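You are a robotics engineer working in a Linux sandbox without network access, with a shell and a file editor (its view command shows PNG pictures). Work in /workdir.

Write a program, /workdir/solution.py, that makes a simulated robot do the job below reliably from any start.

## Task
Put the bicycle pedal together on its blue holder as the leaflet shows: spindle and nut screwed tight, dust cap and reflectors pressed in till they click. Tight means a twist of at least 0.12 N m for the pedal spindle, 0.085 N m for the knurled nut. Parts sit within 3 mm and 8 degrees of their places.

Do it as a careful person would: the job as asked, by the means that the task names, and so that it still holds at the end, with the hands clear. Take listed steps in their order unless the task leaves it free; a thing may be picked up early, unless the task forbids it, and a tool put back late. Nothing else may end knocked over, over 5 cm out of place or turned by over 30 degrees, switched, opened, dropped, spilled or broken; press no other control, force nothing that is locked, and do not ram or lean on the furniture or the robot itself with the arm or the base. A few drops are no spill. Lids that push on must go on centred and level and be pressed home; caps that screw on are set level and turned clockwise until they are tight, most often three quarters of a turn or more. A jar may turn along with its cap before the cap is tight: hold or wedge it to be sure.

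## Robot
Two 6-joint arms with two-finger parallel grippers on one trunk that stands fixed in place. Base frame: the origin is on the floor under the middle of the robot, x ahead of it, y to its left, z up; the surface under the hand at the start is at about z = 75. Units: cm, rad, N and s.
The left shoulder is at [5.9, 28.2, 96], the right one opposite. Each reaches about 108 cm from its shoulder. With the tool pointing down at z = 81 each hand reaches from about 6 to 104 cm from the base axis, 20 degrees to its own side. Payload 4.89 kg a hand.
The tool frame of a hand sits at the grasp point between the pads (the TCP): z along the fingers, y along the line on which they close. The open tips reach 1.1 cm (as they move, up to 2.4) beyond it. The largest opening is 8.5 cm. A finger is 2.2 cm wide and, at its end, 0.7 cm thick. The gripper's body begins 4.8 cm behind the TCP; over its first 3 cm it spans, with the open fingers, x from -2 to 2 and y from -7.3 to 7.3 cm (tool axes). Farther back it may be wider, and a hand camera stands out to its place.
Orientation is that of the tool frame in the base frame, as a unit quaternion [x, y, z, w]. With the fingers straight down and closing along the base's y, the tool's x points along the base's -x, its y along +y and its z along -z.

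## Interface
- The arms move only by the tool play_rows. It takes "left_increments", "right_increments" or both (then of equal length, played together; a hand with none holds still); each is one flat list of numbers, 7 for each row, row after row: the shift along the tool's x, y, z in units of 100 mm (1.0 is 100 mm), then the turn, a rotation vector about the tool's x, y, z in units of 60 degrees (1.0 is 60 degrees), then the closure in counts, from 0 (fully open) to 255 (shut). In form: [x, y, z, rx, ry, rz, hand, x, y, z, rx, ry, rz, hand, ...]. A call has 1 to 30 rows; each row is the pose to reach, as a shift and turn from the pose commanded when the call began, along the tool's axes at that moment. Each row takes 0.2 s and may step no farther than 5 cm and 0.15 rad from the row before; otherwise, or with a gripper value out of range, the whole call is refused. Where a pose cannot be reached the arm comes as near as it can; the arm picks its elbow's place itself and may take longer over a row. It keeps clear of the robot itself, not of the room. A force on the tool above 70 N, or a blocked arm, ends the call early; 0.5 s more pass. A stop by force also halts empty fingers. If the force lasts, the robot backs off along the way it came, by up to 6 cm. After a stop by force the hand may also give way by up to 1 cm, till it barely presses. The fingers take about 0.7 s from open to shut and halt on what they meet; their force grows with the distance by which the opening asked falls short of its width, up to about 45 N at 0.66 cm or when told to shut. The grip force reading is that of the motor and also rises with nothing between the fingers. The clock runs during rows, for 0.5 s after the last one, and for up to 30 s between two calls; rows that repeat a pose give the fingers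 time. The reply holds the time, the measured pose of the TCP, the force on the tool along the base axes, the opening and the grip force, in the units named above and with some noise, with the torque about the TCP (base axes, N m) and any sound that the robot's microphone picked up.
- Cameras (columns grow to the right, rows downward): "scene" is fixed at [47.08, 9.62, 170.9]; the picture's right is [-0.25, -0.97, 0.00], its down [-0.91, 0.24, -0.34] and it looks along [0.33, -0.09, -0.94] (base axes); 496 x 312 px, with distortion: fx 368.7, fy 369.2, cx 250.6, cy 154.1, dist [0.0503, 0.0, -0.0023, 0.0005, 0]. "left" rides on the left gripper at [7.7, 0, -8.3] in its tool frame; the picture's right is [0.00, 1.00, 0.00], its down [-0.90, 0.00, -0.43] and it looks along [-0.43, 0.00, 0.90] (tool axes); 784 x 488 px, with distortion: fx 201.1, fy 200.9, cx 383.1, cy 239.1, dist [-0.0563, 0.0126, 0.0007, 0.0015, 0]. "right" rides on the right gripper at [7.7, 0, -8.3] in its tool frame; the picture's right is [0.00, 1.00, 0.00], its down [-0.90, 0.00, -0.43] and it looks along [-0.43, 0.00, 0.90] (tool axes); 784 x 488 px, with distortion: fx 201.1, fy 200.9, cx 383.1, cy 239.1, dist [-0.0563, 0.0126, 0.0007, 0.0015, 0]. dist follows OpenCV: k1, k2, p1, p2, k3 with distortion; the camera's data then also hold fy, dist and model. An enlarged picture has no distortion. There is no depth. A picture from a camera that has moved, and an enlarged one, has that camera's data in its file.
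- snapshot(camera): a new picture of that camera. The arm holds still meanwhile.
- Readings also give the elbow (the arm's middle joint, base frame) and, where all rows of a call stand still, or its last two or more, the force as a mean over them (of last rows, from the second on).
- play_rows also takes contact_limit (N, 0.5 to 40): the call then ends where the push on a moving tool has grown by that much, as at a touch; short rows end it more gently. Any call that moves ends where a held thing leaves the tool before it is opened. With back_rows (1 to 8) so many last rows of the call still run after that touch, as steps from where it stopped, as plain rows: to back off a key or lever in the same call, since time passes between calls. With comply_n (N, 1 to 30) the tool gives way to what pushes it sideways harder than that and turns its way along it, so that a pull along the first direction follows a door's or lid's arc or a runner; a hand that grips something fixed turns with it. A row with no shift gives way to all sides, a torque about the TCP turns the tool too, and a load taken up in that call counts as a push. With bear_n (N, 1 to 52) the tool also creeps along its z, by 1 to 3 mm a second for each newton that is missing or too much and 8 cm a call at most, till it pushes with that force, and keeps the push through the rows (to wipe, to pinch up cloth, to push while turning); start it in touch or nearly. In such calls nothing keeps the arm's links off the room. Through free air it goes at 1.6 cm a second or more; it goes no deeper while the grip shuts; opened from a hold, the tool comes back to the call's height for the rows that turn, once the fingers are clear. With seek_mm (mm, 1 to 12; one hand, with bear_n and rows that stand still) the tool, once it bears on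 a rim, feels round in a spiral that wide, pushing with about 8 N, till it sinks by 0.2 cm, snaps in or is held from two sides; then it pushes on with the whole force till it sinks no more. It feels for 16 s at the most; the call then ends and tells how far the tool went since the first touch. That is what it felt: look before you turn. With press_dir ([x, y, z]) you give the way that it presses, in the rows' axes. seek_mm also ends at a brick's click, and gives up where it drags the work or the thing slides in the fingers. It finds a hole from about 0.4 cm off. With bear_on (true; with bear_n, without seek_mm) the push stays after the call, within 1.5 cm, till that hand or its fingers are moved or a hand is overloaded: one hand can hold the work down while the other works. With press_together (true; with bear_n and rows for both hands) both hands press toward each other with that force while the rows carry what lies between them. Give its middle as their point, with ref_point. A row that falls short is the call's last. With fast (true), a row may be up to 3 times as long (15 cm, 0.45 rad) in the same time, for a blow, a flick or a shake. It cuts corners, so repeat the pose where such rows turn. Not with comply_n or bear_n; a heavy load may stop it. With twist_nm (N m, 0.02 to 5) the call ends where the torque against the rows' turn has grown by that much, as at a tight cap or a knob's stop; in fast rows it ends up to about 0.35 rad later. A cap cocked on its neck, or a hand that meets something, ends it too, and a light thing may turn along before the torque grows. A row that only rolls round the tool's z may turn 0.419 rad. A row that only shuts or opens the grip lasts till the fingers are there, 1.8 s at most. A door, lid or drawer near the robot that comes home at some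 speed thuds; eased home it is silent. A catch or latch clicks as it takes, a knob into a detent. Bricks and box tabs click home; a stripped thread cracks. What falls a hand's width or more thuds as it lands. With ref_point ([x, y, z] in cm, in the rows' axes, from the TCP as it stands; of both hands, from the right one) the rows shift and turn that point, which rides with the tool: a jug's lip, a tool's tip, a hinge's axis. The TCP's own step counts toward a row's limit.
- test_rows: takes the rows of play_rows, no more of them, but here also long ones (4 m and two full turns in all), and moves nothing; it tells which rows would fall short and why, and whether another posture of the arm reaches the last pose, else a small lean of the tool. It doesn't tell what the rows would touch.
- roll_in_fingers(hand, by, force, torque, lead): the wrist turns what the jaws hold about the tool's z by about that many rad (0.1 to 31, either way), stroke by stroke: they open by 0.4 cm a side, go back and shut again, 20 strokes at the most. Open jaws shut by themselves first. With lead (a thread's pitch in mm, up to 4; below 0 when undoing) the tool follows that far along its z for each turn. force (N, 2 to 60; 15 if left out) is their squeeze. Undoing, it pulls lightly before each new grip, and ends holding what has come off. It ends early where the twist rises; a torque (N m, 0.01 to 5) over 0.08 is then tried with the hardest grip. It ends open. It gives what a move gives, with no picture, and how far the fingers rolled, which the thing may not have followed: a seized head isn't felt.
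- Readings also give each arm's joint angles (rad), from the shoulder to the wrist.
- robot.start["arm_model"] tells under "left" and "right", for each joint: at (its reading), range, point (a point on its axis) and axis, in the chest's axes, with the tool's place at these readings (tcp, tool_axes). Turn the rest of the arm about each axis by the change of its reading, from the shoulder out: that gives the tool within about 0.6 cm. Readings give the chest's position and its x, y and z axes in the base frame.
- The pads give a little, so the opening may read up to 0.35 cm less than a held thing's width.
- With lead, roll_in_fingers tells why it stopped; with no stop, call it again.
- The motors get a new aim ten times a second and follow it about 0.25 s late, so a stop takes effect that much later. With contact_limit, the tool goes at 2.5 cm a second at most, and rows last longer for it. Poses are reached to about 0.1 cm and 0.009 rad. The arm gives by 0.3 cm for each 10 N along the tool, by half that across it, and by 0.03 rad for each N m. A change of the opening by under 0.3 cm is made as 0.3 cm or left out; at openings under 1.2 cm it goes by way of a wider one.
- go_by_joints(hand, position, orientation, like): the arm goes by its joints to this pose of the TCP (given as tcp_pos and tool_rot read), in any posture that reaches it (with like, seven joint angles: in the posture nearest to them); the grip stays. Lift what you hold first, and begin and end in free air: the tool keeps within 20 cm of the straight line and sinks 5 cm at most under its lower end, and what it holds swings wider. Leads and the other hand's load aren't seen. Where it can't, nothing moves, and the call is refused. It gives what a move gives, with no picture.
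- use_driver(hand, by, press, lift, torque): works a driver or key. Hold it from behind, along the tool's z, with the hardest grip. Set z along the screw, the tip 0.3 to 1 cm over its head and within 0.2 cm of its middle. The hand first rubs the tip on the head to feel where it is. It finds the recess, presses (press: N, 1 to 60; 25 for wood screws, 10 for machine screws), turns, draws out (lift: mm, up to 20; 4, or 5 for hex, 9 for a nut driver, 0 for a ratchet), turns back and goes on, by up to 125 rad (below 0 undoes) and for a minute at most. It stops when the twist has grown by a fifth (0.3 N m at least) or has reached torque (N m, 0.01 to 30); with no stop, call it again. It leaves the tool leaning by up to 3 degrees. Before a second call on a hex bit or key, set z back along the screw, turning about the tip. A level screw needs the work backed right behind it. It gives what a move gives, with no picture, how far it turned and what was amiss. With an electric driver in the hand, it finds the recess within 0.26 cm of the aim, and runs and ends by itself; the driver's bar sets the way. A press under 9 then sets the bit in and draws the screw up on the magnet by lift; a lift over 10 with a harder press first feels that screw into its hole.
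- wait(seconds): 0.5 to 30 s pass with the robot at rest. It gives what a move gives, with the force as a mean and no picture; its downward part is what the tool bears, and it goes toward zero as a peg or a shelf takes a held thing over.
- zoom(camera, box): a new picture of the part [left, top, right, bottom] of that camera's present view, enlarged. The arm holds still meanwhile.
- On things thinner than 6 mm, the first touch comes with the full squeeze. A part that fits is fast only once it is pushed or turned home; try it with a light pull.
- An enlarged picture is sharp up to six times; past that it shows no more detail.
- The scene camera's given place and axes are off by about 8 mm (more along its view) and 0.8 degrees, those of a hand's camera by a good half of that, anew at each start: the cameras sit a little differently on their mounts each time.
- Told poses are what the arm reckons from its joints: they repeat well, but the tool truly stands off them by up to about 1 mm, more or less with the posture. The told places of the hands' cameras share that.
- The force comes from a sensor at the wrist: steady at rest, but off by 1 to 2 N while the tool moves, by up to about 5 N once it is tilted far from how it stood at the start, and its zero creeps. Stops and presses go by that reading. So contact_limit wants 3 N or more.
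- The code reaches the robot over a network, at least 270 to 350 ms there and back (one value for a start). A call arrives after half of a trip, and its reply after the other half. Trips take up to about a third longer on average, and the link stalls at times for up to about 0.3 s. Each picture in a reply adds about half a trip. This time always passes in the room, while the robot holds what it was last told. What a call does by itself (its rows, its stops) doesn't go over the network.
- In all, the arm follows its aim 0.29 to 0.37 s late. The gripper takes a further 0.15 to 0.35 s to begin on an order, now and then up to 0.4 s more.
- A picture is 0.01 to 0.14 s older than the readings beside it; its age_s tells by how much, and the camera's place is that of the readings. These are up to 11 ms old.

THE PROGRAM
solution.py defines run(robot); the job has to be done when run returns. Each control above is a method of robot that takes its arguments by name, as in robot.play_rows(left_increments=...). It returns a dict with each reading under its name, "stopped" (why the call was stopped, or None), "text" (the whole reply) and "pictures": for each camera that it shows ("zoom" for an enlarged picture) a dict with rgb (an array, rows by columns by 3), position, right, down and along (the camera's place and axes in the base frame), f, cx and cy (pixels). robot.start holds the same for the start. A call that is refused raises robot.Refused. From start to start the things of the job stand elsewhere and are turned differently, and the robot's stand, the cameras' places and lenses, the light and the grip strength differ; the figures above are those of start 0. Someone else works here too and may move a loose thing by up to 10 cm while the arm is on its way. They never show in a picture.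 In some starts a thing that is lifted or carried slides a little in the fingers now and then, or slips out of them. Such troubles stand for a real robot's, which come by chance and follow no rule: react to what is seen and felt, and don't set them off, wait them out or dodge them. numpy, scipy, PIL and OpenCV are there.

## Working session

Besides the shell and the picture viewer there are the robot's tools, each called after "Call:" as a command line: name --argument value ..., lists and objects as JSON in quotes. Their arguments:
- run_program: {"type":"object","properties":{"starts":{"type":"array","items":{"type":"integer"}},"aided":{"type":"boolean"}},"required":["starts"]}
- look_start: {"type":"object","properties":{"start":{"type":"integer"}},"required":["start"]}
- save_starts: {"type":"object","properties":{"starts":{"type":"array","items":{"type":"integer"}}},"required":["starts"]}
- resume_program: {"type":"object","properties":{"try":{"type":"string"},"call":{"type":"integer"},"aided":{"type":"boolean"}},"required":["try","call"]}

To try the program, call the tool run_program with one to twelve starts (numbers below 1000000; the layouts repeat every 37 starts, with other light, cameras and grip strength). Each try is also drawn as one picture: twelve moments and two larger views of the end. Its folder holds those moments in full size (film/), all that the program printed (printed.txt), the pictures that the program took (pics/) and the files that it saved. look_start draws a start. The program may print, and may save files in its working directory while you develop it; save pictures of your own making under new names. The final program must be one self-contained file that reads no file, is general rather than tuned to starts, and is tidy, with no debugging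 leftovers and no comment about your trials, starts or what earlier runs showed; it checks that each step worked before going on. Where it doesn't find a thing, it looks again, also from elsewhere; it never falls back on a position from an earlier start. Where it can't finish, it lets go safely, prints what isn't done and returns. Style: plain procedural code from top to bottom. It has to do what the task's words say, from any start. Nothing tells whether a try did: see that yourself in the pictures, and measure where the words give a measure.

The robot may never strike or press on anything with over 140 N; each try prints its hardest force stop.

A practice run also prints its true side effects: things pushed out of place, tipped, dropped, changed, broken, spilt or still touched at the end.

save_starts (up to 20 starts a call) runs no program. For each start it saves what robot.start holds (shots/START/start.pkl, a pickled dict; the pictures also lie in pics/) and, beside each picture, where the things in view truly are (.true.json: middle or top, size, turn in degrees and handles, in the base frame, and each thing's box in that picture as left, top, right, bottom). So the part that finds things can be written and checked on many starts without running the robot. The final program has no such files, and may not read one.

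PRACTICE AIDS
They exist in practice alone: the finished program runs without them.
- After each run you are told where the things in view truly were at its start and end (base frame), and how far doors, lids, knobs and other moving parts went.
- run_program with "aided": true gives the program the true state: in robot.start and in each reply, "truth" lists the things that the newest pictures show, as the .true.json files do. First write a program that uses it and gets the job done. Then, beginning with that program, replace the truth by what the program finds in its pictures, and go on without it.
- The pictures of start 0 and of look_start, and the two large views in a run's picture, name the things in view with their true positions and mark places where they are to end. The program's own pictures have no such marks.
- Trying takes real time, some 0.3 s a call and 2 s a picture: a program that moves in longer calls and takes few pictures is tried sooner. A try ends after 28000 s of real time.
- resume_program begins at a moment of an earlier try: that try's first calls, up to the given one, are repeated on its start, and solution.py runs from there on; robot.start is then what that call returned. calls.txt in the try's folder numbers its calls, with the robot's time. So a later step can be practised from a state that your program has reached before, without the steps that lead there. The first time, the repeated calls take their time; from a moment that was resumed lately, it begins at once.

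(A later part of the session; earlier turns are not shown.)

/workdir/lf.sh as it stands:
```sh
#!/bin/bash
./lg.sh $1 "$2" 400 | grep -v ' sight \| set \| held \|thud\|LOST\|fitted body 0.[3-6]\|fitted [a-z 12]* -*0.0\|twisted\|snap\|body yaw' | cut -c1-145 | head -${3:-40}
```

```bash
cd /workdir; ls; ls src; wc -l src/[a-f]_*.py; cat build.sh; cat lr.sh
```

```text
__pycache__
build.sh
dd.py
dev
dims.py
ex1.py
ex1_0.pkl
ex1_1.pkl
ex2.py
ex3.py
ex3_0.pkl
ex3_1.pkl
ex4.py
lf.sh
lg.sh
lr.sh
mont.py
off.py
par.sh
pics
pk.py
pl1.py
prof
ref021.pkl
resume.py
runs
shots
solution.py
src
start0
sub.py
t1.py
t10.py
t11.py
t12.py
t13.py
t14.py
t15.py
t16.py
t17.py
t18.py
t2.py
t3.py
t4.py
t5.py
t6.py
t7.py
t8.py
t9.py
tab.py
vw.py
a_base.py
b_plan.py
c_vision.py
d_move.py
e_sight.py
f_steps.py
x_truth.py
z_drops.py
z_exp.py
z_seek.py
z_slip.py
z_slip2.py
z_survey.py
z_tmp.py
  249 src/a_base.py
  362 src/b_plan.py
  441 src/c_vision.py
   51 src/d_move.py
  224 src/e_sight.py
  496 src/f_steps.py
 1823 total
#!/bin/bash
cd /workdir/src
F="a_base.py b_plan.py c_vision.py d_move.py e_sight.py f_steps.py"
case $1 in
 dev) cat $F x_truth.py $2 > ../solution.py;;
 final) cat $F | grep -v '#DEV$' > ../solution.py;;
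esac
python3 -m py_compile ../solution.py && wc -l ../solution.py
#!/bin/bash
./lf.sh $1 "$2" 400 | grep -v '=====\|fitted body' | sed "s/reflector/R/g; s/ t=[0-9]*//; s/ err .*\], / t/; s/\(\.[0-9][0-9]\)[0-9]*/\1/g; s/'left'/L/; s/'right'/R/; s/text ..stopped in row//" | cut -c1-105 | head -${3:-60}
```

```bash
cd /workdir; cat src/f_steps.py
```

```text
# ---------------------------------------------------------------- fetching

# Without its peg inside, the rubber seal only stays round if the jaws stop at this gap.
SOFT_GAP = 1.9


def holds(hand, width):
    return -0.4 < opening(hand) - width < 0.25


def held_width():
    return gripped(S['held'][1], S['held'][3])[1]


def forget(name):
    """Takes a part off the map of the board; the stand that it rested on stays."""
    p, Q = S['loose'].pop(name)
    if stand_of(name, p, Q):
        S['stands'].append((stand_of(name, p, Q), p, Q))
    S['last seen'][name] = p


def doubt(name):
    """Notes that a part was not as it seemed; True if that has happened on the same spot before."""
    p, Q = S['loose'][name]
    middle = p + Q[:, 2] * height(name) / 2
    S['mistakes'].append((name, middle))
    return any(other == name and np.linalg.norm(spot - middle) < 0.7 for other, spot in S['mistakes'][:-1])


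def still_there(hand, name, reach):
    """Looks at a loose part again and keeps what was seen; False if it is gone or has shifted.

    A part that has been found twice on the same spot is there, even if it shows badly from this side.
    """
    p, Q = before = S['loose'].pop(name)
    seen = sight(hand, name, before, reach)
    S['loose'][name] = seen or before
    if seen is None:
        if not doubt(name):
            forget(name)
        return name in S['loose']
    turned = abs(heading(seen[1] @ Q[0]))
    return np.abs((seen[0] - p) / [0.8, 0.8, 0.3]).max() < 1 and (turned < 12 or name == 'spindle')


def drag(name):
    """Draws a part that no hand can grip where it lies into the open, under the fingertips."""
    plan = plan_drag(name)
    note('DRAG', name, plan)  #DEV
    doubt(name)
    if plan is not None:
        hand, point, way, az, tilt = plan
        spot = tip_spot(0, tilt)
        if stand_over(hand, point, az, tilt, spot, 0, height(name) / 2 + 2):
            go(hand, point - 0.5 * UP, az, tilt, spot, step=0.4, contact_limit=4)
            shift(hand, way, step=0.25, bear_n=4, press_dir=downward(hand), contact_limit=20)
    forget(name)


def pick_up(name):
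    """Takes a part into a hand; True if it is then ready to be brought to its place."""
    if name not in S['loose']:
        search(name)
    plan = plan_carry(name)
    note('plan', name, plan and plan[:2] + plan[3:], S['loose'][name][0])  #DEV
    if plan is None:
        drag(name)
        return False
    hand, direct, (p, Q), up, az, tilt, spot, gap = plan
    S['loose'][name] = p, Q

    def point():
        return S['loose'][name][0] + S['loose'][name][1][:, 2] * up

    above = (hull(SHAPE[kind(name)]) @ Q[2]).max() - Q[2, 2] * up + 2.5
    arrived = stand_over(hand, point(), az, tilt, spot, gap, above)
    if arrived:
        if not still_there(hand, name, 1.2):
            return False
        if name != 'spindle' or Q[2, 2] < 0.999:
            az += heading(S['loose'][name][1] @ Q[0])
        go(hand, point() + UP * (above - 1.0), az, tilt, spot)
        arrived = come_down(hand, point(), az, tilt, spot)
        if not still_there(hand, name, 0.4):
            S['failed'].append((az, tilt))
            return False
    if not (arrived and come_down(hand, point(), az, tilt, spot)):
        S['failed'].append((az, tilt))
        return False
    if spot[2] > 2.1:
        shift(hand, -0.4 * UP, step=0.1, contact_limit=4)
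    jaws(hand, SOFT_GAP if name == 'seal' and not stand_of(name, *S['loose'][name]) else 0)
    tcp, R = pose(hand)
    axes, width = gripped(name, R.T @ S['loose'][name][1])
    foot = R.T @ (point() - tcp) * [1, 0, 1] - axes[:, 2] * up
    forget(name)
    if not holds(hand, width):
        S['failed'].append((az, tilt))
        jaws(hand, gap)
        return False
    S['held'], S['failed'] = (hand, name, foot, axes), []
    if not direct:
        put_down()
    return direct


def come_down(hand, point, az, tilt, spot):
    """Brings a spot of the tool gently to a point; True if it is there or nearly."""
    def off():
        return np.linalg.norm(point - pose(hand)[0] - pose(hand)[1] @ spot)

    if off() > 0.2:
        go(hand, point, az, tilt, spot, step=0.5, contact_limit=6)
    return off() < 0.3


def mark_released():
    """Notes where the part has left the hand."""
    S['last seen'][S['held'][1]] = in_hand()[0][1]
    S['held'] = None


def lost():
    """True if the held part has slipped out of the hand."""
    hand = S['held'][0]
    if not holds(hand, held_width()):
        jaws(hand, 0)
    if not holds(hand, held_width()):
        note('LOST', S['held'][1])  #DEV
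        mark_released()
    return S['held'] is None


def let_go():
    """Opens the jaws; a hand that leans far draws back the way its fingers point."""
    hand, gap = S['held'][0], held_width() + 0.8
    mark_released()
    jaws(hand, gap)
    if abs(angles(hand)[1]) > 35:
        shift(hand, -3.5 * pose(hand)[1][:, 2], step=1.0)


def put_down():
    """Sets the held part on a free place of the board."""
    hand, name = S['held'][:2]
    plan = plan_stopover(hand, S['held'][1:], held_width() + 0.8)
    note('PUT DOWN', name, plan)  #DEV
    if plan is not None:
        tcp, az, tilt = plan
        if travel(hand, tcp, az, tilt) and go(hand, tcp + 1.5 * UP, az, tilt, step=2.0):
            go(hand, tcp - 2 * UP, az, tilt, step=0.3, contact_limit=4)
    if lost():
        return
    if plan is None or np.linalg.norm(pose(hand)[0] - plan[0] + UP) > 2.5:
        raise Trouble(f'the {name} cannot be set down')
    let_go()


def line_up(hand, name, entry):
    """Holds the part upright just above the height where it meets the tower; gives (az, tilt) or None."""
    for _ in range(3):
        cost, az, tilt = arrival(hand, S['held'][1:], held_width() + 0.6, tower_relief(name))
        if not np.isfinite(cost):
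            return None
        point = np.r_[goal_of(name)[0][:2], S['holder'][0][2] + entry + 1.0]
        arrived = travel(hand, point - tool_axes(az, tilt) @ S['held'][2], az, tilt)
        if lost():
            return None
        if arrived:
            sight_held()
            sight_tower(hand)
            foot, axes = S['held'][2:]
            p, Q = goal_of(name)
            askew = wrap(heading(Q[:, 0]) - heading(tool_axes(az, tilt) @ axes[:, 0]), 180)
            if kind(name) in ('body', 'reflector') and abs(askew) < 8:
                az += askew
            go(hand, np.r_[p[:2], S['holder'][0][2] + entry + 0.4], az, tilt, foot, step=1.0)
            return None if lost() else (az, tilt)
    return None


def foot_height():
    """Height of the held part's foot above the holder's foot."""
    return in_hand()[0][1][2] - S['holder'][0][2]


def lower(hand, name, stance, enough, force):
    """Lowers the held part till its foot is below the height that is enough; on a rim it feels for the way in."""
    low = S['holder'][0][2] + let_go_height(name, stance[1]) - 0.3
    enough = max(enough, let_go_height(name, stance[1]) + 0.3)
    for feel in (False, True, True, True):
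        if feel:
            bear(hand, 8, rows=2, seek_mm=3)
        else:
            go(hand, np.r_[goal_of(name)[0][:2], low], *stance, S['held'][2], step=0.4, contact_limit=force)
        if lost():
            return False
        note('set', name, feel, 'foot', round(foot_height(), 2), 'enough', enough, S['reply'][hand + '_force'])  #DEV
        if foot_height() < enough:
            return True
    return False


def mount(name, entry, enough, force, twist=False):
    """Fetches a part and leaves it on the tower; with twist it gets a sixth of a turn clockwise under a push."""
    for _ in range(16):
        if not pick_up(name):
            continue
        hand, axes = S['held'][0], goal_of(name)[1]
        for _ in range(2):
            stance = S['held'] and line_up(hand, name, entry)
            if stance and lower(hand, name, stance, enough, force):
                if twist:
                    push = 0.45 * S['reply'][hand + '_grasp_force'] if 'bearing' in name else 4
                    bear(hand, push, rows=4)
                    turn(hand, goal_of(name)[0], -55, step=4, bear_n=push)
                    note('twisted in', name, round(foot_height(), 2))  #DEV
                if name == 'body':
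                    axes = spin(heading(in_hand()[0][2][:, 0]))
                let_go()
        if S['held'] is not None:
            put_down()
        elif np.linalg.norm((S['last seen'][name] - goal_of(name)[0])[:2]) < 1.5 and on_tower(name, axes):
            return
    raise Trouble(f'the {name} would not go onto its place')


def mark_home(name):
    offset, axes = S['fitted'][name]
    S['fitted'][name] = np.r_[offset[:2], SEAT[kind(name)]], axes


# ---------------------------------------------------------------- pressing and screwing

def press(name, forces, gap=0.0, tilts=TILTS, azimuths=AZIMUTHS, aside=0.0, clicks=False):
    """Presses on a fitted part with the fingertips; True once it is home."""
    def spot(tilt):
        return tip_spot(gap, tilt)

    def top():
        p, Q = placed(name)
        return p + UP * height(name) + aside * Q[:, 0]

    home = S['holder'][0][2] + SEAT[kind(name)] + height(name)
    beside = [n for n in S['fitted'] if n != 'cap' or name == 'cap']
    stance = best_stance(np.r_[top()[:2], home], spot, gap, tilts, azimuths, beside)
    if stance is None:
        raise Trouble(f'no hand can press on the {name}')
    hand, az, tilt = stance
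    other = hand != S['busy']
    stand_over(hand, top(), az, tilt, spot(tilt), gap, 3.0 if gap == 0 else SPINDLE_TOP - SEAT[name] + 1.0)
    if other:
        sight_tower(hand)
    go(hand, top() + UP * 0.8, az, tilt, spot(tilt), step=0.5, contact_limit=8)
    go(hand, np.r_[top()[:2], home - 0.5], az, tilt, spot(tilt), step=0.4, contact_limit=5)
    clicked = 'heard' in S['reply']['text']
    proud = (pose(hand)[0] + pose(hand)[1] @ spot(tilt))[2] - home
    for force in forces:
        if clicked and clicks:
            break
        clicked = 'heard' in bear(hand, force)['text']
        proud = (pose(hand)[0] + pose(hand)[1] @ spot(tilt))[2] - home
        note('press', name, force, round(proud, 2), clicked)  #DEV
    note('pressed', name, stance, round(proud, 2), clicked)  #DEV
    rise(hand, pose(hand)[0][2] + 1.5)
    if abs(proud) < 0.3:
        mark_home(name)
    return abs(proud) < 0.3


def screw_down(name, grip, spot, gap):
    """Takes a part at a height above its seat and turns it, stroke by stroke, till it resists; gives the hand and sweep."""
    def point():
        return goal_of(name)[0] + UP * grip

    plan = plan_strokes(point(), spot, gap, TILTS[:8], list(S['fitted']))
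    note('strokes', name, plan)  #DEV
    if plan is None:
        raise Trouble(f'no hand can turn the {name}')
    hand, tilt, first, last = plan
    stand_over(hand, point(), first, tilt, spot(tilt), gap, 4.5)
    sight_tower(hand)
    go(hand, point(), first, tilt, spot(tilt), step=0.5, contact_limit=8)
    turns, balks = 0.0, 0
    while balks < 2 and turns < 7:
        swing_back(hand, point(), first, tilt, spot(tilt))
        jaws(hand, 0)
        if not holds(hand, WIDTH[name]):
            jaws(hand, gap)
            return None
        stopped = turn(hand, point(), last - first, PITCH, twist_nm=0.08)['stopped']
        made = wrap(first - angles(hand)[0] - 120) + 120
        turns += made / 360
        note('stroke', name, round(turns, 2), stopped and stopped[:60])  #DEV
        jaws(hand, gap)
        balks = balks + 1 if made < 30 else 0
        if stopped and turns > 5:
            break
    mark_home(name)
    return plan


def swing_back(hand, point, az, tilt, spot):
    """Turns the open jaws back around what stands between them."""
    if az - angles(hand)[0] > 10:
        turn(hand, point, az - angles(hand)[0])
    tcp, R = pose(hand)
    if np.linalg.norm(tcp + R @ spot - point) > 0.08:
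        go(hand, point, az, tilt, spot, step=1.0)


def tighten(hand, centre, last, aim, step):
    """Shuts the jaws and turns clockwise, at most to the heading last; True once the twist reaches the aim."""
    gap = S['gap'][hand]
    zero = 0.0
    for _ in range(3):
        play(hand, [(np.zeros(3), np.zeros(3))] * 2)
        zero += twist_on(hand, centre) / 3
    jaws(hand, 0)
    twist = 0.0
    while twist < aim and angles(hand)[0] - 5 > last:
        turn(hand, centre, -step if twist > 0.08 else -5)
        twist = twist_on(hand, centre) - zero
        note('twist', round(angles(hand)[0]), round(twist, 3), opening(hand))  #DEV
    jaws(hand, gap)
    return twist >= aim


def fit_spindle():
    def shaft_spot(tilt):
        return np.array([0, 0, 1.2])

    def hex_spot(tilt):
        return np.array([0.7, 0, tip_reach(2.0) - 0.35])

    mount('spindle', BOSS_TOP, BOSS_TOP - 0.15, 5, twist=True)
    screw_down('spindle', 9.3, shaft_spot, 2.0)
    for _ in range(6):
        centre = S['holder'][0] + UP * (BOSS_TOP + 0.7)
        plan = plan_strokes(centre, hex_spot, 3.2, (30, 35), ['spindle'])
        note('hex', plan)  #DEV
        if plan is None:
            break
        hand, tilt, first, last = plan
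        stand_over(hand, centre, first - 30, tilt, hex_spot(tilt), 3.2, 3.0)
        sight_tower(hand)
        if not sight_hexagon(hand):
            continue
        p, Q = placed('spindle')
        if p[2] - S['holder'][0][2] > SEAT['spindle'] + 0.2:
            screw_down('spindle', 9.3, shaft_spot, 2.0)
            continue
        centre = np.r_[p[:2], centre[2]]
        az = first - (first - heading(Q[:, 0])) % 60
        go(hand, centre + UP * 1.5, az, tilt, hex_spot(tilt))
        go(hand, centre, az, tilt, hex_spot(tilt), step=0.4, contact_limit=8)
        if tighten(hand, centre, max(last, az - 70), 0.27, 2):
            return mark_home('spindle')
    raise Trouble('the spindle is not tight')


def fit_bearing(name, rest, least_tilt):
    mount(name, SPINDLE_TOP, rest, 8, twist=True)
    if not any(press(name, (22, 32, 42, 50), 1.05, [t for t in TILTS if t >= least_tilt]) for _ in range(3)):
        raise Trouble(f'the {name} does not go home')


def fit_loosely(name):
    mount(name, SPINDLE_TOP, SEAT[name] + 0.35, 8)
    mark_home(name)


def fit_seal():
    mount('seal', SPINDLE_TOP, SEAT['seal'] + 0.35, 8)
    hangs = S['fitted']['seal'][0][2] > SEAT['seal'] + 0.45
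    if hangs and not any(press('seal', (10,), gap, TILTS[6:]) for gap in (1.5, 1.05, 1.5, 1.05, 1.5)):
        raise Trouble('the seal does not go down the spindle')
    mark_home('seal')


def fit_nut():
    def spot(tilt):
        return np.array([0.6 * (tilt > 6), 0, 2.0])

    mount('nut', SPINDLE_TOP, SPINDLE_TOP - 0.1, 5, twist=True)
    for aim in (0.14, 0.125, 0.11, 0.11):
        plan = screw_down('nut', 0.6, spot, 2.6)
        if plan is None:
            if not on_tower('nut', np.eye(3)):
                mount('nut', SPINDLE_TOP, SPINDLE_TOP - 0.1, 5, twist=True)
            continue
        hand, tilt, first, last = plan
        passes = 0
        for _ in range(4):
            if passes < 2:
                centre = placed('nut')[0] + UP * 0.6
                swing_back(hand, centre, first, tilt, spot(tilt))
                passes += tighten(hand, centre, max(last, first - 70), aim, 4)
        if passes == 2 and press('nut', (), 1.05):
            return
    raise Trouble('the nut is not tight')


def square_body():
    """The body spins freely on its bearings: turns it to lie along the holder."""
    for _ in range(3):
        if not view_tower():
            continue
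        p, Q = placed('body')
        error = wrap(heading(goal_of('body')[1][:, 0]) - heading(Q[:, 0]), 180)
        note('body yaw error', round(error, 1))  #DEV
        if abs(error) < 3:
            return
        turn_body(p + UP * 4.9, heading(Q[:, 0]), error)
    raise Trouble('the body does not lie along the holder')


def turn_body(hub, yaw, error):
    spot = np.array([0, 0, 1.8])
    for share in (1.0, 0.5, 0.25):
        best = None
        for tilt in TILTS:
            for az in wrap(yaw + np.array([0, 180, 15, -15, 165, 195, 30, -30, 150, 210])):
                for hand in SIDE:
                    ends = [(a, tool_axes(a, tilt)) for a in (az, az + share * error)]
                    if best is None and all(abs(a) < 150 and slack(hand, hub - R @ spot + UP * 5, R) > 0.3 for a, R in ends):
                        best = hand, az, tilt
        if best is not None:
            hand, az, tilt = best
            stand_over(hand, hub, az, tilt, spot, 4.0, 4.5)
            if go(hand, hub, az, tilt, spot, step=0.5, contact_limit=6):
                jaws(hand, 0)
                turn(hand, hub, share * error)
                jaws(hand, 4.0)
            return


def fit_cap():
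    mount('cap', SPINDLE_TOP, SEAT['cap'] + 0.5, 8)
    if not any(press('cap', (20, 30, 40, 50), clicks=True) for _ in range(2)):
        raise Trouble('the dust cap does not click in')


def fit_reflector(name):
    mount(name, 11.1, 9.0, 5)
    p, Q = placed(name)
    azimuths = wrap(heading(Q[:, 1]) + np.array([0, 180]))
    if not any(press(name, (15, 25, 35, 50), azimuths=azimuths[np.abs(azimuths) < 150], aside=0.4 * S['slots'][0],
                     clicks=True) for _ in range(2)):
        raise Trouble('a reflector does not click in')
    S['slots'].pop(0)


# ---------------------------------------------------------------- the job

def run(robot):
    S.update(robot=robot, reply=robot.start, gap={'left': 8.5, 'right': 8.5}, stands=[], loose={}, fitted={},
             hulls={}, busy='left', held=None, slots=[-1, 1], holder=None, board={}, mistakes=[], failed=[], tint={},
             mount={hand: np.zeros(6) for hand in SIDE})
    S['last seen'] = {}
    begin_log()  #DEV
    steps = [('finding the parts', survey),
             ('spindle', fit_spindle),
             ('seal ring', fit_seal),
             ('large bearing', lambda: fit_bearing('large bearing', 6.3, 25)),
             ('sleeve', lambda: fit_loosely('sleeve')),
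             ('body', lambda: fit_loosely('body')),
             ('small bearing', lambda: fit_bearing('small bearing', SPINDLE_TOP - 0.06, 0)),
             ('nut', fit_nut),
             ('dust cap', fit_cap),
             ('body in line', square_body),
             ('first reflector', lambda: fit_reflector('reflector 1')),
             ('second reflector', lambda: fit_reflector('reflector 2')),
             ('last check of the body', square_body)]
    steps = D.get('steps', list)(steps)  #DEV
    try:
        while steps:
            note_step(steps[0][0])  #DEV
            steps[0][1]()
            steps.pop(0)
            note_truth()  #DEV
        print('The pedal is assembled.')
    except (Trouble, robot.Refused) as reason:
        print(f'Stopped: {reason}. Not done: {", ".join(name for name, _ in steps)}.')
        note('STOPPED', reason)  #DEV
        note_truth()  #DEV
    try:
        if S['held'] is not None:
            put_down()
        for hand in sorted(SIDE, key=lambda hand: hand != S['busy']):
            park(hand)
    except (Trouble, robot.Refused) as reason:
        print(f'The hands are not clear: {reason}.')
```

```bash
cd /workdir; cat src/a_base.py; cat src/d_move.py
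```

```text
"""Puts the bicycle pedal together on its blue holder. Units: cm, N, N m and degrees."""
import cv2
import numpy as np
from scipy.ndimage import map_coordinates
from scipy.optimize import least_squares
from scipy.spatial.transform import Rotation


# ---------------------------------------------------------------- the kit

def prism(corners, z0, z1, colour):
    points = np.array([(x, y, z) for x, y in corners for z in (z0, z1)], float)
    return {'corners': np.array(corners, float), 'z': (z0, z1), 'points': points, 'colour': colour}


def block(x0, x1, y0, y1, z0, z1, colour):
    (x0, x1), (y0, y1) = sorted((x0, x1)), sorted((y0, y1))
    return prism([(x0, y0), (x1, y0), (x1, y1), (x0, y1)], z0, z1, colour)


def polygon(radius, sides):
    angles = np.arange(sides) * 2 * np.pi / sides
    return radius * np.c_[np.cos(angles), np.sin(angles)]


def tube(radius, bore, z0, z1, colour):
    return dict(prism(polygon(radius, 16), z0, z1, colour), radius=radius, bore=bore)


def blunt(piece):
    """A piece whose own edges are of no use in pictures."""
    return dict(piece, blunt=True)


def ring_shape(radius, bore, top, band, colour):
    """A ring that mirrors its surroundings, except for a band on each face."""
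    return [blunt(tube(radius, bore, 0.02, top - 0.02, 'steel')), tube(*band, top - 0.01, top, colour),
            tube(*band, 0, 0.01, colour)]


def body_shape():
    shape = [tube(1.385, 1.0, 0, 6.1, 'black')]
    for s in (-1, 1):
        shape += [block(1.2 * s, 3.8 * s, -0.775, 0.775, 0.39, 1.19, 'black'),
                  block(1.2 * s, 3.8 * s, -0.775, 0.775, 4.91, 5.72, 'black'),
                  block(3.8 * s, 4.1 * s, -1.14, 1.14, 0.3, 5.78, 'steel'),
                  block(4.1 * s, 4.92 * s, 0.87, 1.14, 0.3, 4.81, 'steel'),
                  block(4.1 * s, 4.92 * s, -1.14, -0.87, 0.3, 4.81, 'steel'),
                  block(4.1 * s, 4.92 * s, -0.87, 0.87, 0.3, 0.8, 'steel')]
    return shape


PLATE = block(-3.97, 3.97, -5.47, 5.47, 1.88, 1.93, 'blue')
FENCE = [blunt(block(-5.25, 5.25, -3.3, 3.3, 0, 0.9, 'steel')), blunt(block(-2.4, 2.4, -6.75, 6.75, 0, 0.9, 'steel'))]
# Each shape stands on the origin of its own frame, with z up.
SHAPE = {
    'holder': [blunt(block(-3.97, 3.97, -5.47, 5.47, 0, 1.88, 'blue')), PLATE, *FENCE,
               blunt(tube(1.7, 0.65, 1.9, 3.58, 'blue')), tube(1.705, 0, 3.58, 3.6, 'steel')],
    'spindle': [blunt(tube(0.7, 0, 0, 1.2, 'steel')), prism(polygon(1.13, 6), 1.19, 2.37, 'black'),
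                tube(0.6, 0, 2.38, 3.4, 'steel'), tube(0.395, 0, 3.41, 9.2, 'steel'),
                tube(0.385, 0, 9.21, 10.22, 'grey'), tube(0.305, 0, 10.23, 10.45, 'grey')],
    'seal': [tube(1.129, 0.66, 0.01, 0.38, 'red')],
    'large bearing': ring_shape(1.1, 0.62, 0.8, (0.991, 0.76), 'blue'),
    'sleeve': [tube(0.682, 0.43, 0.03, 4.96, 'yellow')],
    'body': body_shape(),
    'small bearing': ring_shape(0.9, 0.42, 0.8, (0.786, 0.563), 'yellow'),
    'nut': ring_shape(0.82, 0.42, 0.87, (0.81, 0.426), 'grey'),
    'cap': [tube(1.28, 1.02, 0, 1.71, 'black'), tube(1.09, 0, 1.72, 1.97, 'black')],
    'reflector': [block(-0.29, 0.29, -0.8, 0.8, 0, 1.35, 'orange'), block(-0.29, 0.29, -0.8, 0.8, 1.35, 4.98, 'orange')],
}
# The pegs and blocks that hold some parts clear of the board, in those parts' frames.
STAND = {
    'spindle': [block(-2, 2, -2, 2, -0.6, 1.18, 'steel')],
    'seal': [tube(0.85, 0, -1.0, -0.01, 'steel'), tube(0.58, 0, 0, 0.5, 'steel')],
    'large bearing': [tube(0.85, 0, -0.8, -0.01, 'steel'), tube(0.52, 0, 0, 0.7, 'steel')],
    'small bearing': [tube(0.62, 0, -0.8, -0.01, 'steel'), tube(0.33, 0, 0, 0.7, 'steel')],
    'nut': [tube(0.62, 0, -0.6, -0.01, 'steel'), tube(0.33, 0, 0, 0.6, 'steel')],
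    'reflector': [block(-1.1, 1.1, -2.5, 2.5, -0.4, 1.34, 'steel')],
}
# The turn after which a shape that is not round looks the same, and the parts whose two ends differ.
SYMMETRY = {'holder': 180, 'body': 180, 'reflector': 180, 'spindle': 60}
ONE_WAY_UP = ('spindle', 'body', 'cap')
PARTS = ('seal', 'large bearing', 'reflector 1', 'reflector 2', 'sleeve', 'small bearing', 'cap', 'spindle', 'body', 'nut')
WIDTH = {'spindle': 0.8, 'seal': 2.2, 'large bearing': 2.2, 'sleeve': 1.4, 'body': 2.8,
         'small bearing': 1.8, 'nut': 1.7, 'cap': 2.6, 'reflector': 0.6}
# Height of each part's foot above the holder's foot once it is home.
SEAT = {'spindle': 2.4, 'seal': 4.8, 'large bearing': 5.2, 'sleeve': 6.0, 'body': 5.3,
        'small bearing': 10.95, 'nut': 11.85, 'cap': 11.4, 'reflector': 6.1}
BOSS_TOP, SPINDLE_TOP, SLOT_OUT, PITCH = 3.6, 12.9, 4.45, 0.125
# The board's half length, half width and thickness, and how far behind its middle the leaflet stands.
TABLE, BOARD, LEAFLET = 75.0, np.array([16.5, 41.0, 1.2]), 18.5
UP = np.array([0.0, 0.0, 1.0])

S = {}


class Trouble(Exception):
    """The job cannot go on."""


def kind(name):
    return name.rstrip(' 12')


def height(name):
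    return max(piece['z'][1] for piece in SHAPE[kind(name)])


def spin(degrees, axis=UP):
    return Rotation.from_rotvec(np.radians(degrees) * np.asarray(axis, float)).as_matrix()


def heading(vector):
    return np.degrees(np.arctan2(vector[1], vector[0]))


def wrap(degrees, period=360):
    return (degrees + period / 2) % period - period / 2


def hull(shape):
    return np.vstack([piece['points'] for piece in shape])


def depth_below(name, Q):
    """How far a part with these axes reaches below its origin."""
    return -(hull(SHAPE[kind(name)]) @ Q[2]).min()


def end_for_end(name, p, Q):
    return p + Q[:, 2] * height(name), Q * [1, -1, -1]


def swung(start, end):
    """The least turn that takes one direction to another."""
    return Rotation.align_vectors([end], [start])[0].as_matrix()


# ---------------------------------------------------------------- moving the arms

SIDE = {'left': 1, 'right': -1}


def call(control, **arguments):
    reply = getattr(S['robot'], control)(**arguments)
    if 'left_tcp_pos' in reply:
        S['reply'] = reply
    log_call(control, arguments, reply)  #DEV
    return reply


def tool_axes(az, tilt):
    """Fingers down, leaning by tilt towards the heading az; they close along a level line."""
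    a, t = np.radians(az), np.radians(tilt)
    ca, sa, ct, st = np.cos(a), np.sin(a), np.cos(t), np.sin(t)
    return np.array([[-ca * ct, -sa, ca * st], [-sa * ct, ca, sa * st], [-st, 0, -ct]])


def pose(hand):
    reply = S['reply']
    return np.array(reply[hand + '_tcp_pos'], float), Rotation.from_quat(reply[hand + '_tool_rot']).as_matrix()


def angles(hand):
    R = pose(hand)[1]
    return wrap(heading(R[:, 1]) - 90), np.degrees(np.arctan2(-R[2, 0], -R[2, 2]))


def opening(hand):
    return S['reply'][hand + '_grip_width']


def play(hand, rows, **options):
    """Plays rows of (shift in cm, rotation vector in rad), both in the tool's axes."""
    closure = float(np.clip(255 * (1 - S['gap'][hand] / 8.5), 0, 255))
    flat = [float(v) for shift, turn in rows for v in (*np.divide(shift, 10), *np.multiply(turn, 3 / np.pi), closure)]
    return call('play_rows', **{hand + '_increments': flat}, **options)


def jaws(hand, gap, rows=1):
    S['gap'][hand] = gap
    return play(hand, [(np.zeros(3), np.zeros(3))] * rows)


def go(hand, point, az, tilt, spot=(0, 0, 0), step=4.0, **options):
    """Takes a spot of the tool along a straight line to a point; True if nothing stopped it."""
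    while True:
        p0, R0 = pose(hand)
        az0, tilt0 = angles(hand)
        start = p0 + R0 @ spot
        way = np.asarray(point) - start
        swing = np.hypot(az - az0, tilt - tilt0)
        count = int(max(1, np.ceil((np.linalg.norm(way) + np.radians(swing) * np.linalg.norm(spot)) / step),
                        np.ceil(swing / 7)))
        askew = Rotation.from_matrix(tool_axes(az0, tilt0).T @ R0).as_rotvec()
        count = max(count, int(np.ceil(np.linalg.norm(askew) / 0.02)))
        rows = []
        for share in np.arange(1, min(count, 24) + 1) / count:
            R = tool_axes(az0 + share * (az - az0), tilt0 + share * (tilt - tilt0))
            R = R @ Rotation.from_rotvec((1 - share) * askew).as_matrix()
            rows.append((R0.T @ (start + share * way - R @ spot - p0), Rotation.from_matrix(R0.T @ R).as_rotvec()))
        reply = play(hand, rows, **options)
        if S['held'] is None and 'left the tool' in (reply['stopped'] or ''):
            continue
        if reply['stopped'] or 'out of reach' in reply['text']:
            return False
        if count <= 24:
            return True


def shift(hand, way, step=3.0, **options):
    """Shifts the tool without turning it; True if nothing stopped it."""
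    way = pose(hand)[1].T @ way
    count = int(np.clip(np.ceil(np.linalg.norm(way) / step), 1, 30))
    return not play(hand, [(way * i / count, np.zeros(3)) for i in range(1, count + 1)], **options)['stopped']


def rise(hand, z):
    """Straight up to z. After a push the arm first has to unbend, so this may take two goes."""
    for _ in range(3):
        if z - pose(hand)[0][2] > 0.3:
            shift(hand, UP * (z - pose(hand)[0][2]))


def downward(hand):
    return [float(v) for v in pose(hand)[1].T @ -UP]


def bear(hand, force, rows=8, **options):
    return play(hand, [(np.zeros(3), np.zeros(3))] * rows, bear_n=force, press_dir=downward(hand), **options)


def turn(hand, centre, degrees, lead=0.0, rest=0, step=20, **options):
    """Turns the tool about the upright line through centre; it rises by lead for each turn to the left."""
    p, R = pose(hand)
    axis = R.T @ UP
    count = int(np.ceil(abs(degrees) / (step if axis[2] < -0.9999 else min(step, 8))))
    rows = [(axis * lead * a / 360, axis * np.radians(a)) for a in np.arange(1, count + 1) * degrees / count]
    if 'bear_n' in options:
        options['press_dir'] = downward(hand)
    point = [float(v) for v in R.T @ ([centre[0], centre[1], p[2]] - p)]
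    return play(hand, (rows + rows[-1:] * rest)[:30], ref_point=point, **options)


def twist_on(hand, centre):
    """The twist that the hand feels about the upright line through centre."""
    arm = (pose(hand)[0] - centre) / 100
    force = S['reply'][hand + '_force']
    return S['reply'][hand + '_moment'][2] + arm[0] * force[1] - arm[1] * force[0]


# ---------------------------------------------------------------- getting about

def in_reach(hand, stops):
    """Whether the arm can follow straight lines through these (TCP, az, tilt)."""
    for (p0, az0, tilt0), (p1, az1, tilt1) in zip(stops, stops[1:]):
        for share in np.linspace(0.1, 0.9, 9):
            R = tool_axes(az0 + share * (az1 - az0), tilt0 + share * (tilt1 - tilt0))
            if slack(hand, p0 + share * (p1 - p0), R) < -0.3:
                return False
    return True


def travel(hand, tcp, az, tilt):
    """Goes up, across over everything and stays above tcp; True if it got there."""
    z_end = max(tcp[2], travel_height(tool_axes(az, tilt)))
    load_swings = S['held'] is not None and abs(tilt - angles(hand)[1]) > 20
    rise(hand, max(travel_height(pose(hand)[1]), (z_end + 1.5) * load_swings))
    start, end = (pose(hand)[0], *angles(hand)), (np.r_[tcp[:2], z_end], az, tilt)
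    stops = [start, end]
    for inward in range(4, 30, 4):
        if in_reach(hand, stops):
            break
        stops = [start]
        for p, a, t in (start, end):
            out = (p - [6, 42 * SIDE[hand], 0]) * [1, 1, 0]
            stops.append((p - inward * out / np.linalg.norm(out), a, t))
        stops.append(end)
    return all(go(hand, *stop) for stop in stops[1:])


def park(hand):
    if np.linalg.norm(pose(hand)[0][:2] - [45, 48 * SIDE[hand]]) > 3:
        travel(hand, np.array([45, 48 * SIDE[hand], 100]), 0, 10)


def take_over(hand):
    """Only one hand at a time works over the board."""
    park('left' if hand == 'right' else 'right')
    S['busy'] = hand


def stand_over(hand, point, az, tilt, spot, gap, above):
    """Brings a spot of the empty tool to a little above a point."""
    take_over(hand)
    rise(hand, travel_height(pose(hand)[1]))
    S['gap'][hand] = gap
    point = point + UP * above
    return (travel(hand, point - tool_axes(az, tilt) @ spot, az, tilt)
            and go(hand, point, az, tilt, spot, step=2.5))
```

```bash
cd /workdir; cat src/e_sight.py
```

```text
# ---------------------------------------------------------------- looking about

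# Views of the holder that pin down a camera: (az, tilt, the holder's place along the tool's x and z).
SURVEY = ((100, 0, 4, 10), (100, 0, 4, 4), (60, 50, 10, 4), (60, 50, 10, 20), (0, 0, 10, 20),
          (-80, 50, 10, 4), (-100, 0, 4, 4), (-120, 50, 10, 20))


def drawn_in(hand, tcp, R):
    """The place nearest to tcp, on the way to the shoulder, that the arm reaches with ease."""
    inward = ([6, 42 * SIDE[hand], 0] - tcp) * [1, 1, 0]
    places = [tcp + k * inward / np.linalg.norm(inward) for k in range(30)]
    return next((p for p in places if slack(hand, p, R) > 0.5), places[-1])


def overlook(hand, point, az, radius):
    """A picture of the surroundings of a point from well above."""
    take_over(hand)
    rise(hand, travel_height(pose(hand)[1]))
    S['gap'][hand] = 0
    R = tool_axes(az, 20)
    travel(hand, drawn_in(hand, point + spin(az) @ [-13.5, 0, 29] - R @ LENS, R), az, 20)
    return look(hand, point, radius)


def find_holder():
    for hand, y in (('right', -5), ('left', 10), ('right', -30), ('left', 30)):
        middle = np.array([80, y, TABLE + BOARD[2]])
        view = overlook(hand, middle, 0, 26)
        found = [(0, None)]
        for _, sighted in leads(view, 'holder', (middle, np.eye(3)), (25, 40)):
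            for yaw in range(0, 180, 30):
                (where,), score = fit([view], [(SHAPE['holder'], sighted - 2 * UP, spin(yaw))], [], sighted,
                                      (2.5, 2.5, 2.5, 0, 0, 16))
                found.append((score, where))
        score, where = max(found, key=lambda option: option[0])
        note('holder', len(found), round(score, 2), where and where[0])  #DEV
        if score > MARK['holder'][2]:
            S['holder'] = where[0], spin(wrap(heading(where[1][:, 0]), 180))
            return
    raise Trouble('the blue holder cannot be found')


def gauge(hand):
    """Looks at the holder from all round to learn how the hand's camera sits."""
    views, land = [], relief()
    for az, tilt, x, z in SURVEY:
        R, target = tool_axes(az * SIDE[hand], tilt), S['holder'][0] + 3 * UP
        tcp = target - R @ [x, 0, z]
        tcp = drawn_in(hand, np.r_[tcp[:2], max(tcp[2], travel_height(R))], R)
        across, down, depth = (target - tcp - R @ LENS) @ R @ LENS_AXES
        clear = -0.85 < down / depth < (0.08 if abs(across / depth) < 0.6 else 0.4) and abs(across / depth) < 1.1
        if clear and crowding(land, tcp, R, 0) == 0 and travel(hand, tcp, az * SIDE[hand], tilt):
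            views.append(look(hand, target - UP, 8))
    return calibrate(hand, views)


def survey():
    """Finds the holder and every part."""
    find_holder()
    views = []
    for hand in ('right', 'left'):
        for y in (9, 29):
            p, Q = S['holder']
            views.append(overlook(hand, p + Q @ [-3.5, y * SIDE[hand], 0], 0, 16.5))
        if not (gauge(hand) or gauge(hand)):
            raise Trouble(f'the {hand} camera does not see the holder clearly')
    for name in PARTS:
        hunt(views, name)
    for name in PARTS:
        if name not in S['loose']:
            search(name)


def hand_for(point):
    return S['busy'] if point[1] * SIDE[S['busy']] > -12 else 'left' if point[1] > 0 else 'right'


def search(name):
    """Looks for a part: first where it was last seen, then all over the board, then from other sides."""
    p, Q = S['holder']
    last = np.r_[S['last seen'].setdefault(name, p)[:2], p[2]]
    spots = sorted((p + Q @ [-3.5, y, 0] for y in (-29, -9, 9, 29)), key=lambda spot: np.linalg.norm(spot - last))
    rounds = [[(last, 0)] + [(spot, 0) for spot in spots] + [(spot - 16 * Q[:, 0], 0) for spot in spots],
              [(spot + 5 * Q[:, 0], az) for az in (70, -70) for spot in spots]]
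    for stations, patience in zip(rounds, (2, 4)):
        examined = []
        for point, az in stations:
            for _, sighted in leads(overlook(hand_for(point), point, az, 16), name, (point, Q), (18, 18)):
                tried = [spot for other, spot in S['mistakes'] if other == name] + examined * patience
                if sum(np.linalg.norm((spot - sighted)[:2]) < 2.5 for spot in tried) < patience:
                    examined.append(sighted)
                    if examine(name, sighted):
                        return
    raise Trouble(f'the {name} is nowhere to be seen where a hand could take it')


def examine(name, sighted):
    """Looks at a patch of colour from three sides; if it is the part, maps how it lies and gives True."""
    hand, radius = hand_for(sighted), max(6, 1.1 * height(name))
    point = np.r_[sighted[:2], S['board'][hand]]
    views = [overlook(hand, point + UP, 0, radius)]
    patches = [patch for _, patch in leads(views[0], name, (point, np.eye(3)), (5, 5))]
    if not patches:
        return False
    sighted = min(patches, key=lambda patch: np.linalg.norm(patch - sighted) > 3)
    views += [overlook(hand, np.r_[sighted[:2], point[2] + 1], az, radius) for az in (70, -70)]
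    score, p, Q = make_out(views, name, sighted)
    note_examine(name, score, p, Q)  #DEV
    if score < MARK[kind(name)][3] or before_back_edge(p + Q[:, 2] * height(name) / 2) < 1:
        return False
    if Q[2, 2] < 0 and name not in ONE_WAY_UP:
        p, Q = end_for_end(name, p, Q)
    S['loose'][name] = settled(hand, name, p - 0.1 * UP, Q) or (p - 0.1 * UP, Q)
    return True


def close_look(hand, name, p, Q):
    return look(hand, p + Q[:, 2] * 0.55 * height(name), {'spindle': 6.5, 'body': 5.0}.get(name, max(2.4, 0.7 * height(name))))


def sight(hand, name, where, reach):
    """Measures a loose part from close by; None if it is not within reach of where it was."""
    p, Q = where
    view = close_look(hand, name, p, Q)
    heights = [(S['board'][hand] + z, trust) for z, trust in standing_heights(name)]
    if name in S['last seen']:
        heights = [((settled(hand, name, p, Q) or where)[0][2], 1.0)]
    fits = [(trust, *size_up(view, name, p + Q[:, 2] * MARK[kind(name)][1], z, Q, reach)) for z, trust in heights]
    _, score, p, Q = max(fits, key=lambda option: option[0] * option[1])
    if name in ('seal', 'large bearing') and score > 0.7:
        shape = SHAPE[name] + stand_of(name, p, Q)
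        ((by_size, _),), _ = fit([view], [(shape, p, Q)], [], p, (0.02, 0.02, 0.02, 0, 0, 0))
        p = p + 0.5 * (by_size - p) * (abs(by_size[2] - p[2]) < 0.2)
    note_sight(hand, name, score, p, Q)  #DEV
    return (p, Q) if score > 0.9 * MARK[kind(name)][3] else None


def sight_held():
    """Checks how the held part sits between the fingers, and takes note if it has slid."""
    hand, name, foot, axes = S['held']
    tcp, R = pose(hand)
    things = in_hand()
    view = close_look(hand, name, *things[0][1:])
    ((p, Q),), score = fit([view], things, scenery(), tcp + R @ [0, 0, 1.5], (0.3, 0.02, 0, 0, 0, 0),
                           spin(angles(hand)[0]))
    note_held(score, R.T @ (p - things[0][1]))  #DEV
    if score > 0.2:
        S['held'] = hand, name, R.T @ (p - tcp), axes


def in_hand():
    """The held part as a thing in the room, if there is one."""
    if S['held'] is None:
        return []
    hand, name, foot, axes = S['held']
    tcp, R = pose(hand)
    return [(SHAPE[kind(name)], tcp + R @ foot, R @ axes)]


def sight_fitted(view, name, seeds, leeway, least):
    """Finds how a part on the tower is turned and how high it sits; True if it shows with at least this score."""
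    start, Q = placed(name)
    riders = [n for n in S['fitted'] if name == 'body' and kind(n) == 'reflector']
    others = scenery([name] + riders) + in_hand()
    ((p, Q),), score = max((fit([view], [(SHAPE[kind(name)], start, spin(yaw) @ Q)], others, start + UP * height(name) / 2, leeway)
                            for yaw in seeds), key=lambda option: option[1])
    note('fitted', name, round(score, 2), p - S['holder'][0], round(heading(Q[:, 0]), 1), brief(true_of(name, p)))  #DEV
    z = p[2] - S['holder'][0][2]
    only_the_bearing = name == 'nut' and z < SEAT[name] - 0.1
    if score < least or only_the_bearing or np.linalg.norm((p - start)[:2]) > 0.7:
        return False
    S['fitted'][name] = np.r_[S['fitted'][name][0][:2], max(z, SEAT[kind(name)])], carrier(name)[1].T @ Q
    return True


def sight_tower(hand):
    """Measures the holder again as this hand sees it, and the body's turn on it; True if they were seen."""
    p, Q = S['holder'] = np.r_[S['holder'][0][:2], S['board'][hand]], S['holder'][1]
    view = look(hand, p + UP * (6 if 'body' in S['fitted'] else 2.5), 7.5)
    others = scenery()[1:] + in_hand()
    (where,), score = fit([view], [(SHAPE['holder'], p, Q)], others, p + 2 * UP, (0.4, 0.4, 0, 0, 0, 3))
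    note('tower', hand, round(score, 2), where[0], round(heading(where[1][:, 0]), 1), true_brief('holder'))  #DEV
    if score > 0.4:
        S['holder'] = where
    if 'body' in S['fitted']:
        leeway = (0.02, 0.02, 0, 0, 0, 15)
        return sight_fitted(view, 'body', [0], leeway, 0.4) or sight_fitted(view, 'body', range(0, 180, 20), leeway, 0.3)
    return score > 0.4


def sight_hexagon(hand):
    view = look(hand, placed('spindle')[0] + 1.8 * UP, 2.8)
    return sight_fitted(view, 'spindle', (0, 20, 40), (0, 0, 0.6, 0, 0, 11), 0.3)


def view_tower():
    """Looks down on the tower from close above it."""
    point, spot = S['holder'][0] + 17 * UP, np.array([0, 0, 4.0])
    stance = best_stance(point, lambda tilt: spot, 6.0, (15, 20, 25, 30, 35))
    if stance is None:
        raise Trouble('no hand can look at the pedal')
    hand, az, tilt = stance
    stand_over(hand, point, az, tilt, spot, 6.0, 0)
    return sight_tower(hand)


def on_tower(name, Q):
    """Looks whether a part sits on its place or a little above it, turned about as these axes are."""
    hand = S['busy']
    rise(hand, travel_height(pose(hand)[1]))
    p = goal_of(name)[0]
    holder, axes = carrier(name)
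    S['fitted'][name] = axes.T @ (p + 0.9 * UP - holder), axes.T @ Q
    for again in (np.linalg.norm((pose(hand)[0] - p)[:2]) > 5, True):
        if again:
            view_tower()
        view = close_look(S['busy'], name, *placed(name))
        seeds = {'spindle': (0, 20, 40), 'body': (0, 20, -20)}.get(name, [0])
        if sight_fitted(view, name, seeds, (0.1, 0.1, 1.2, 0, 0, 11 * (len(seeds) > 1)), MARK[kind(name)][4]):
            return True
    del S['fitted'][name]
    return False
```

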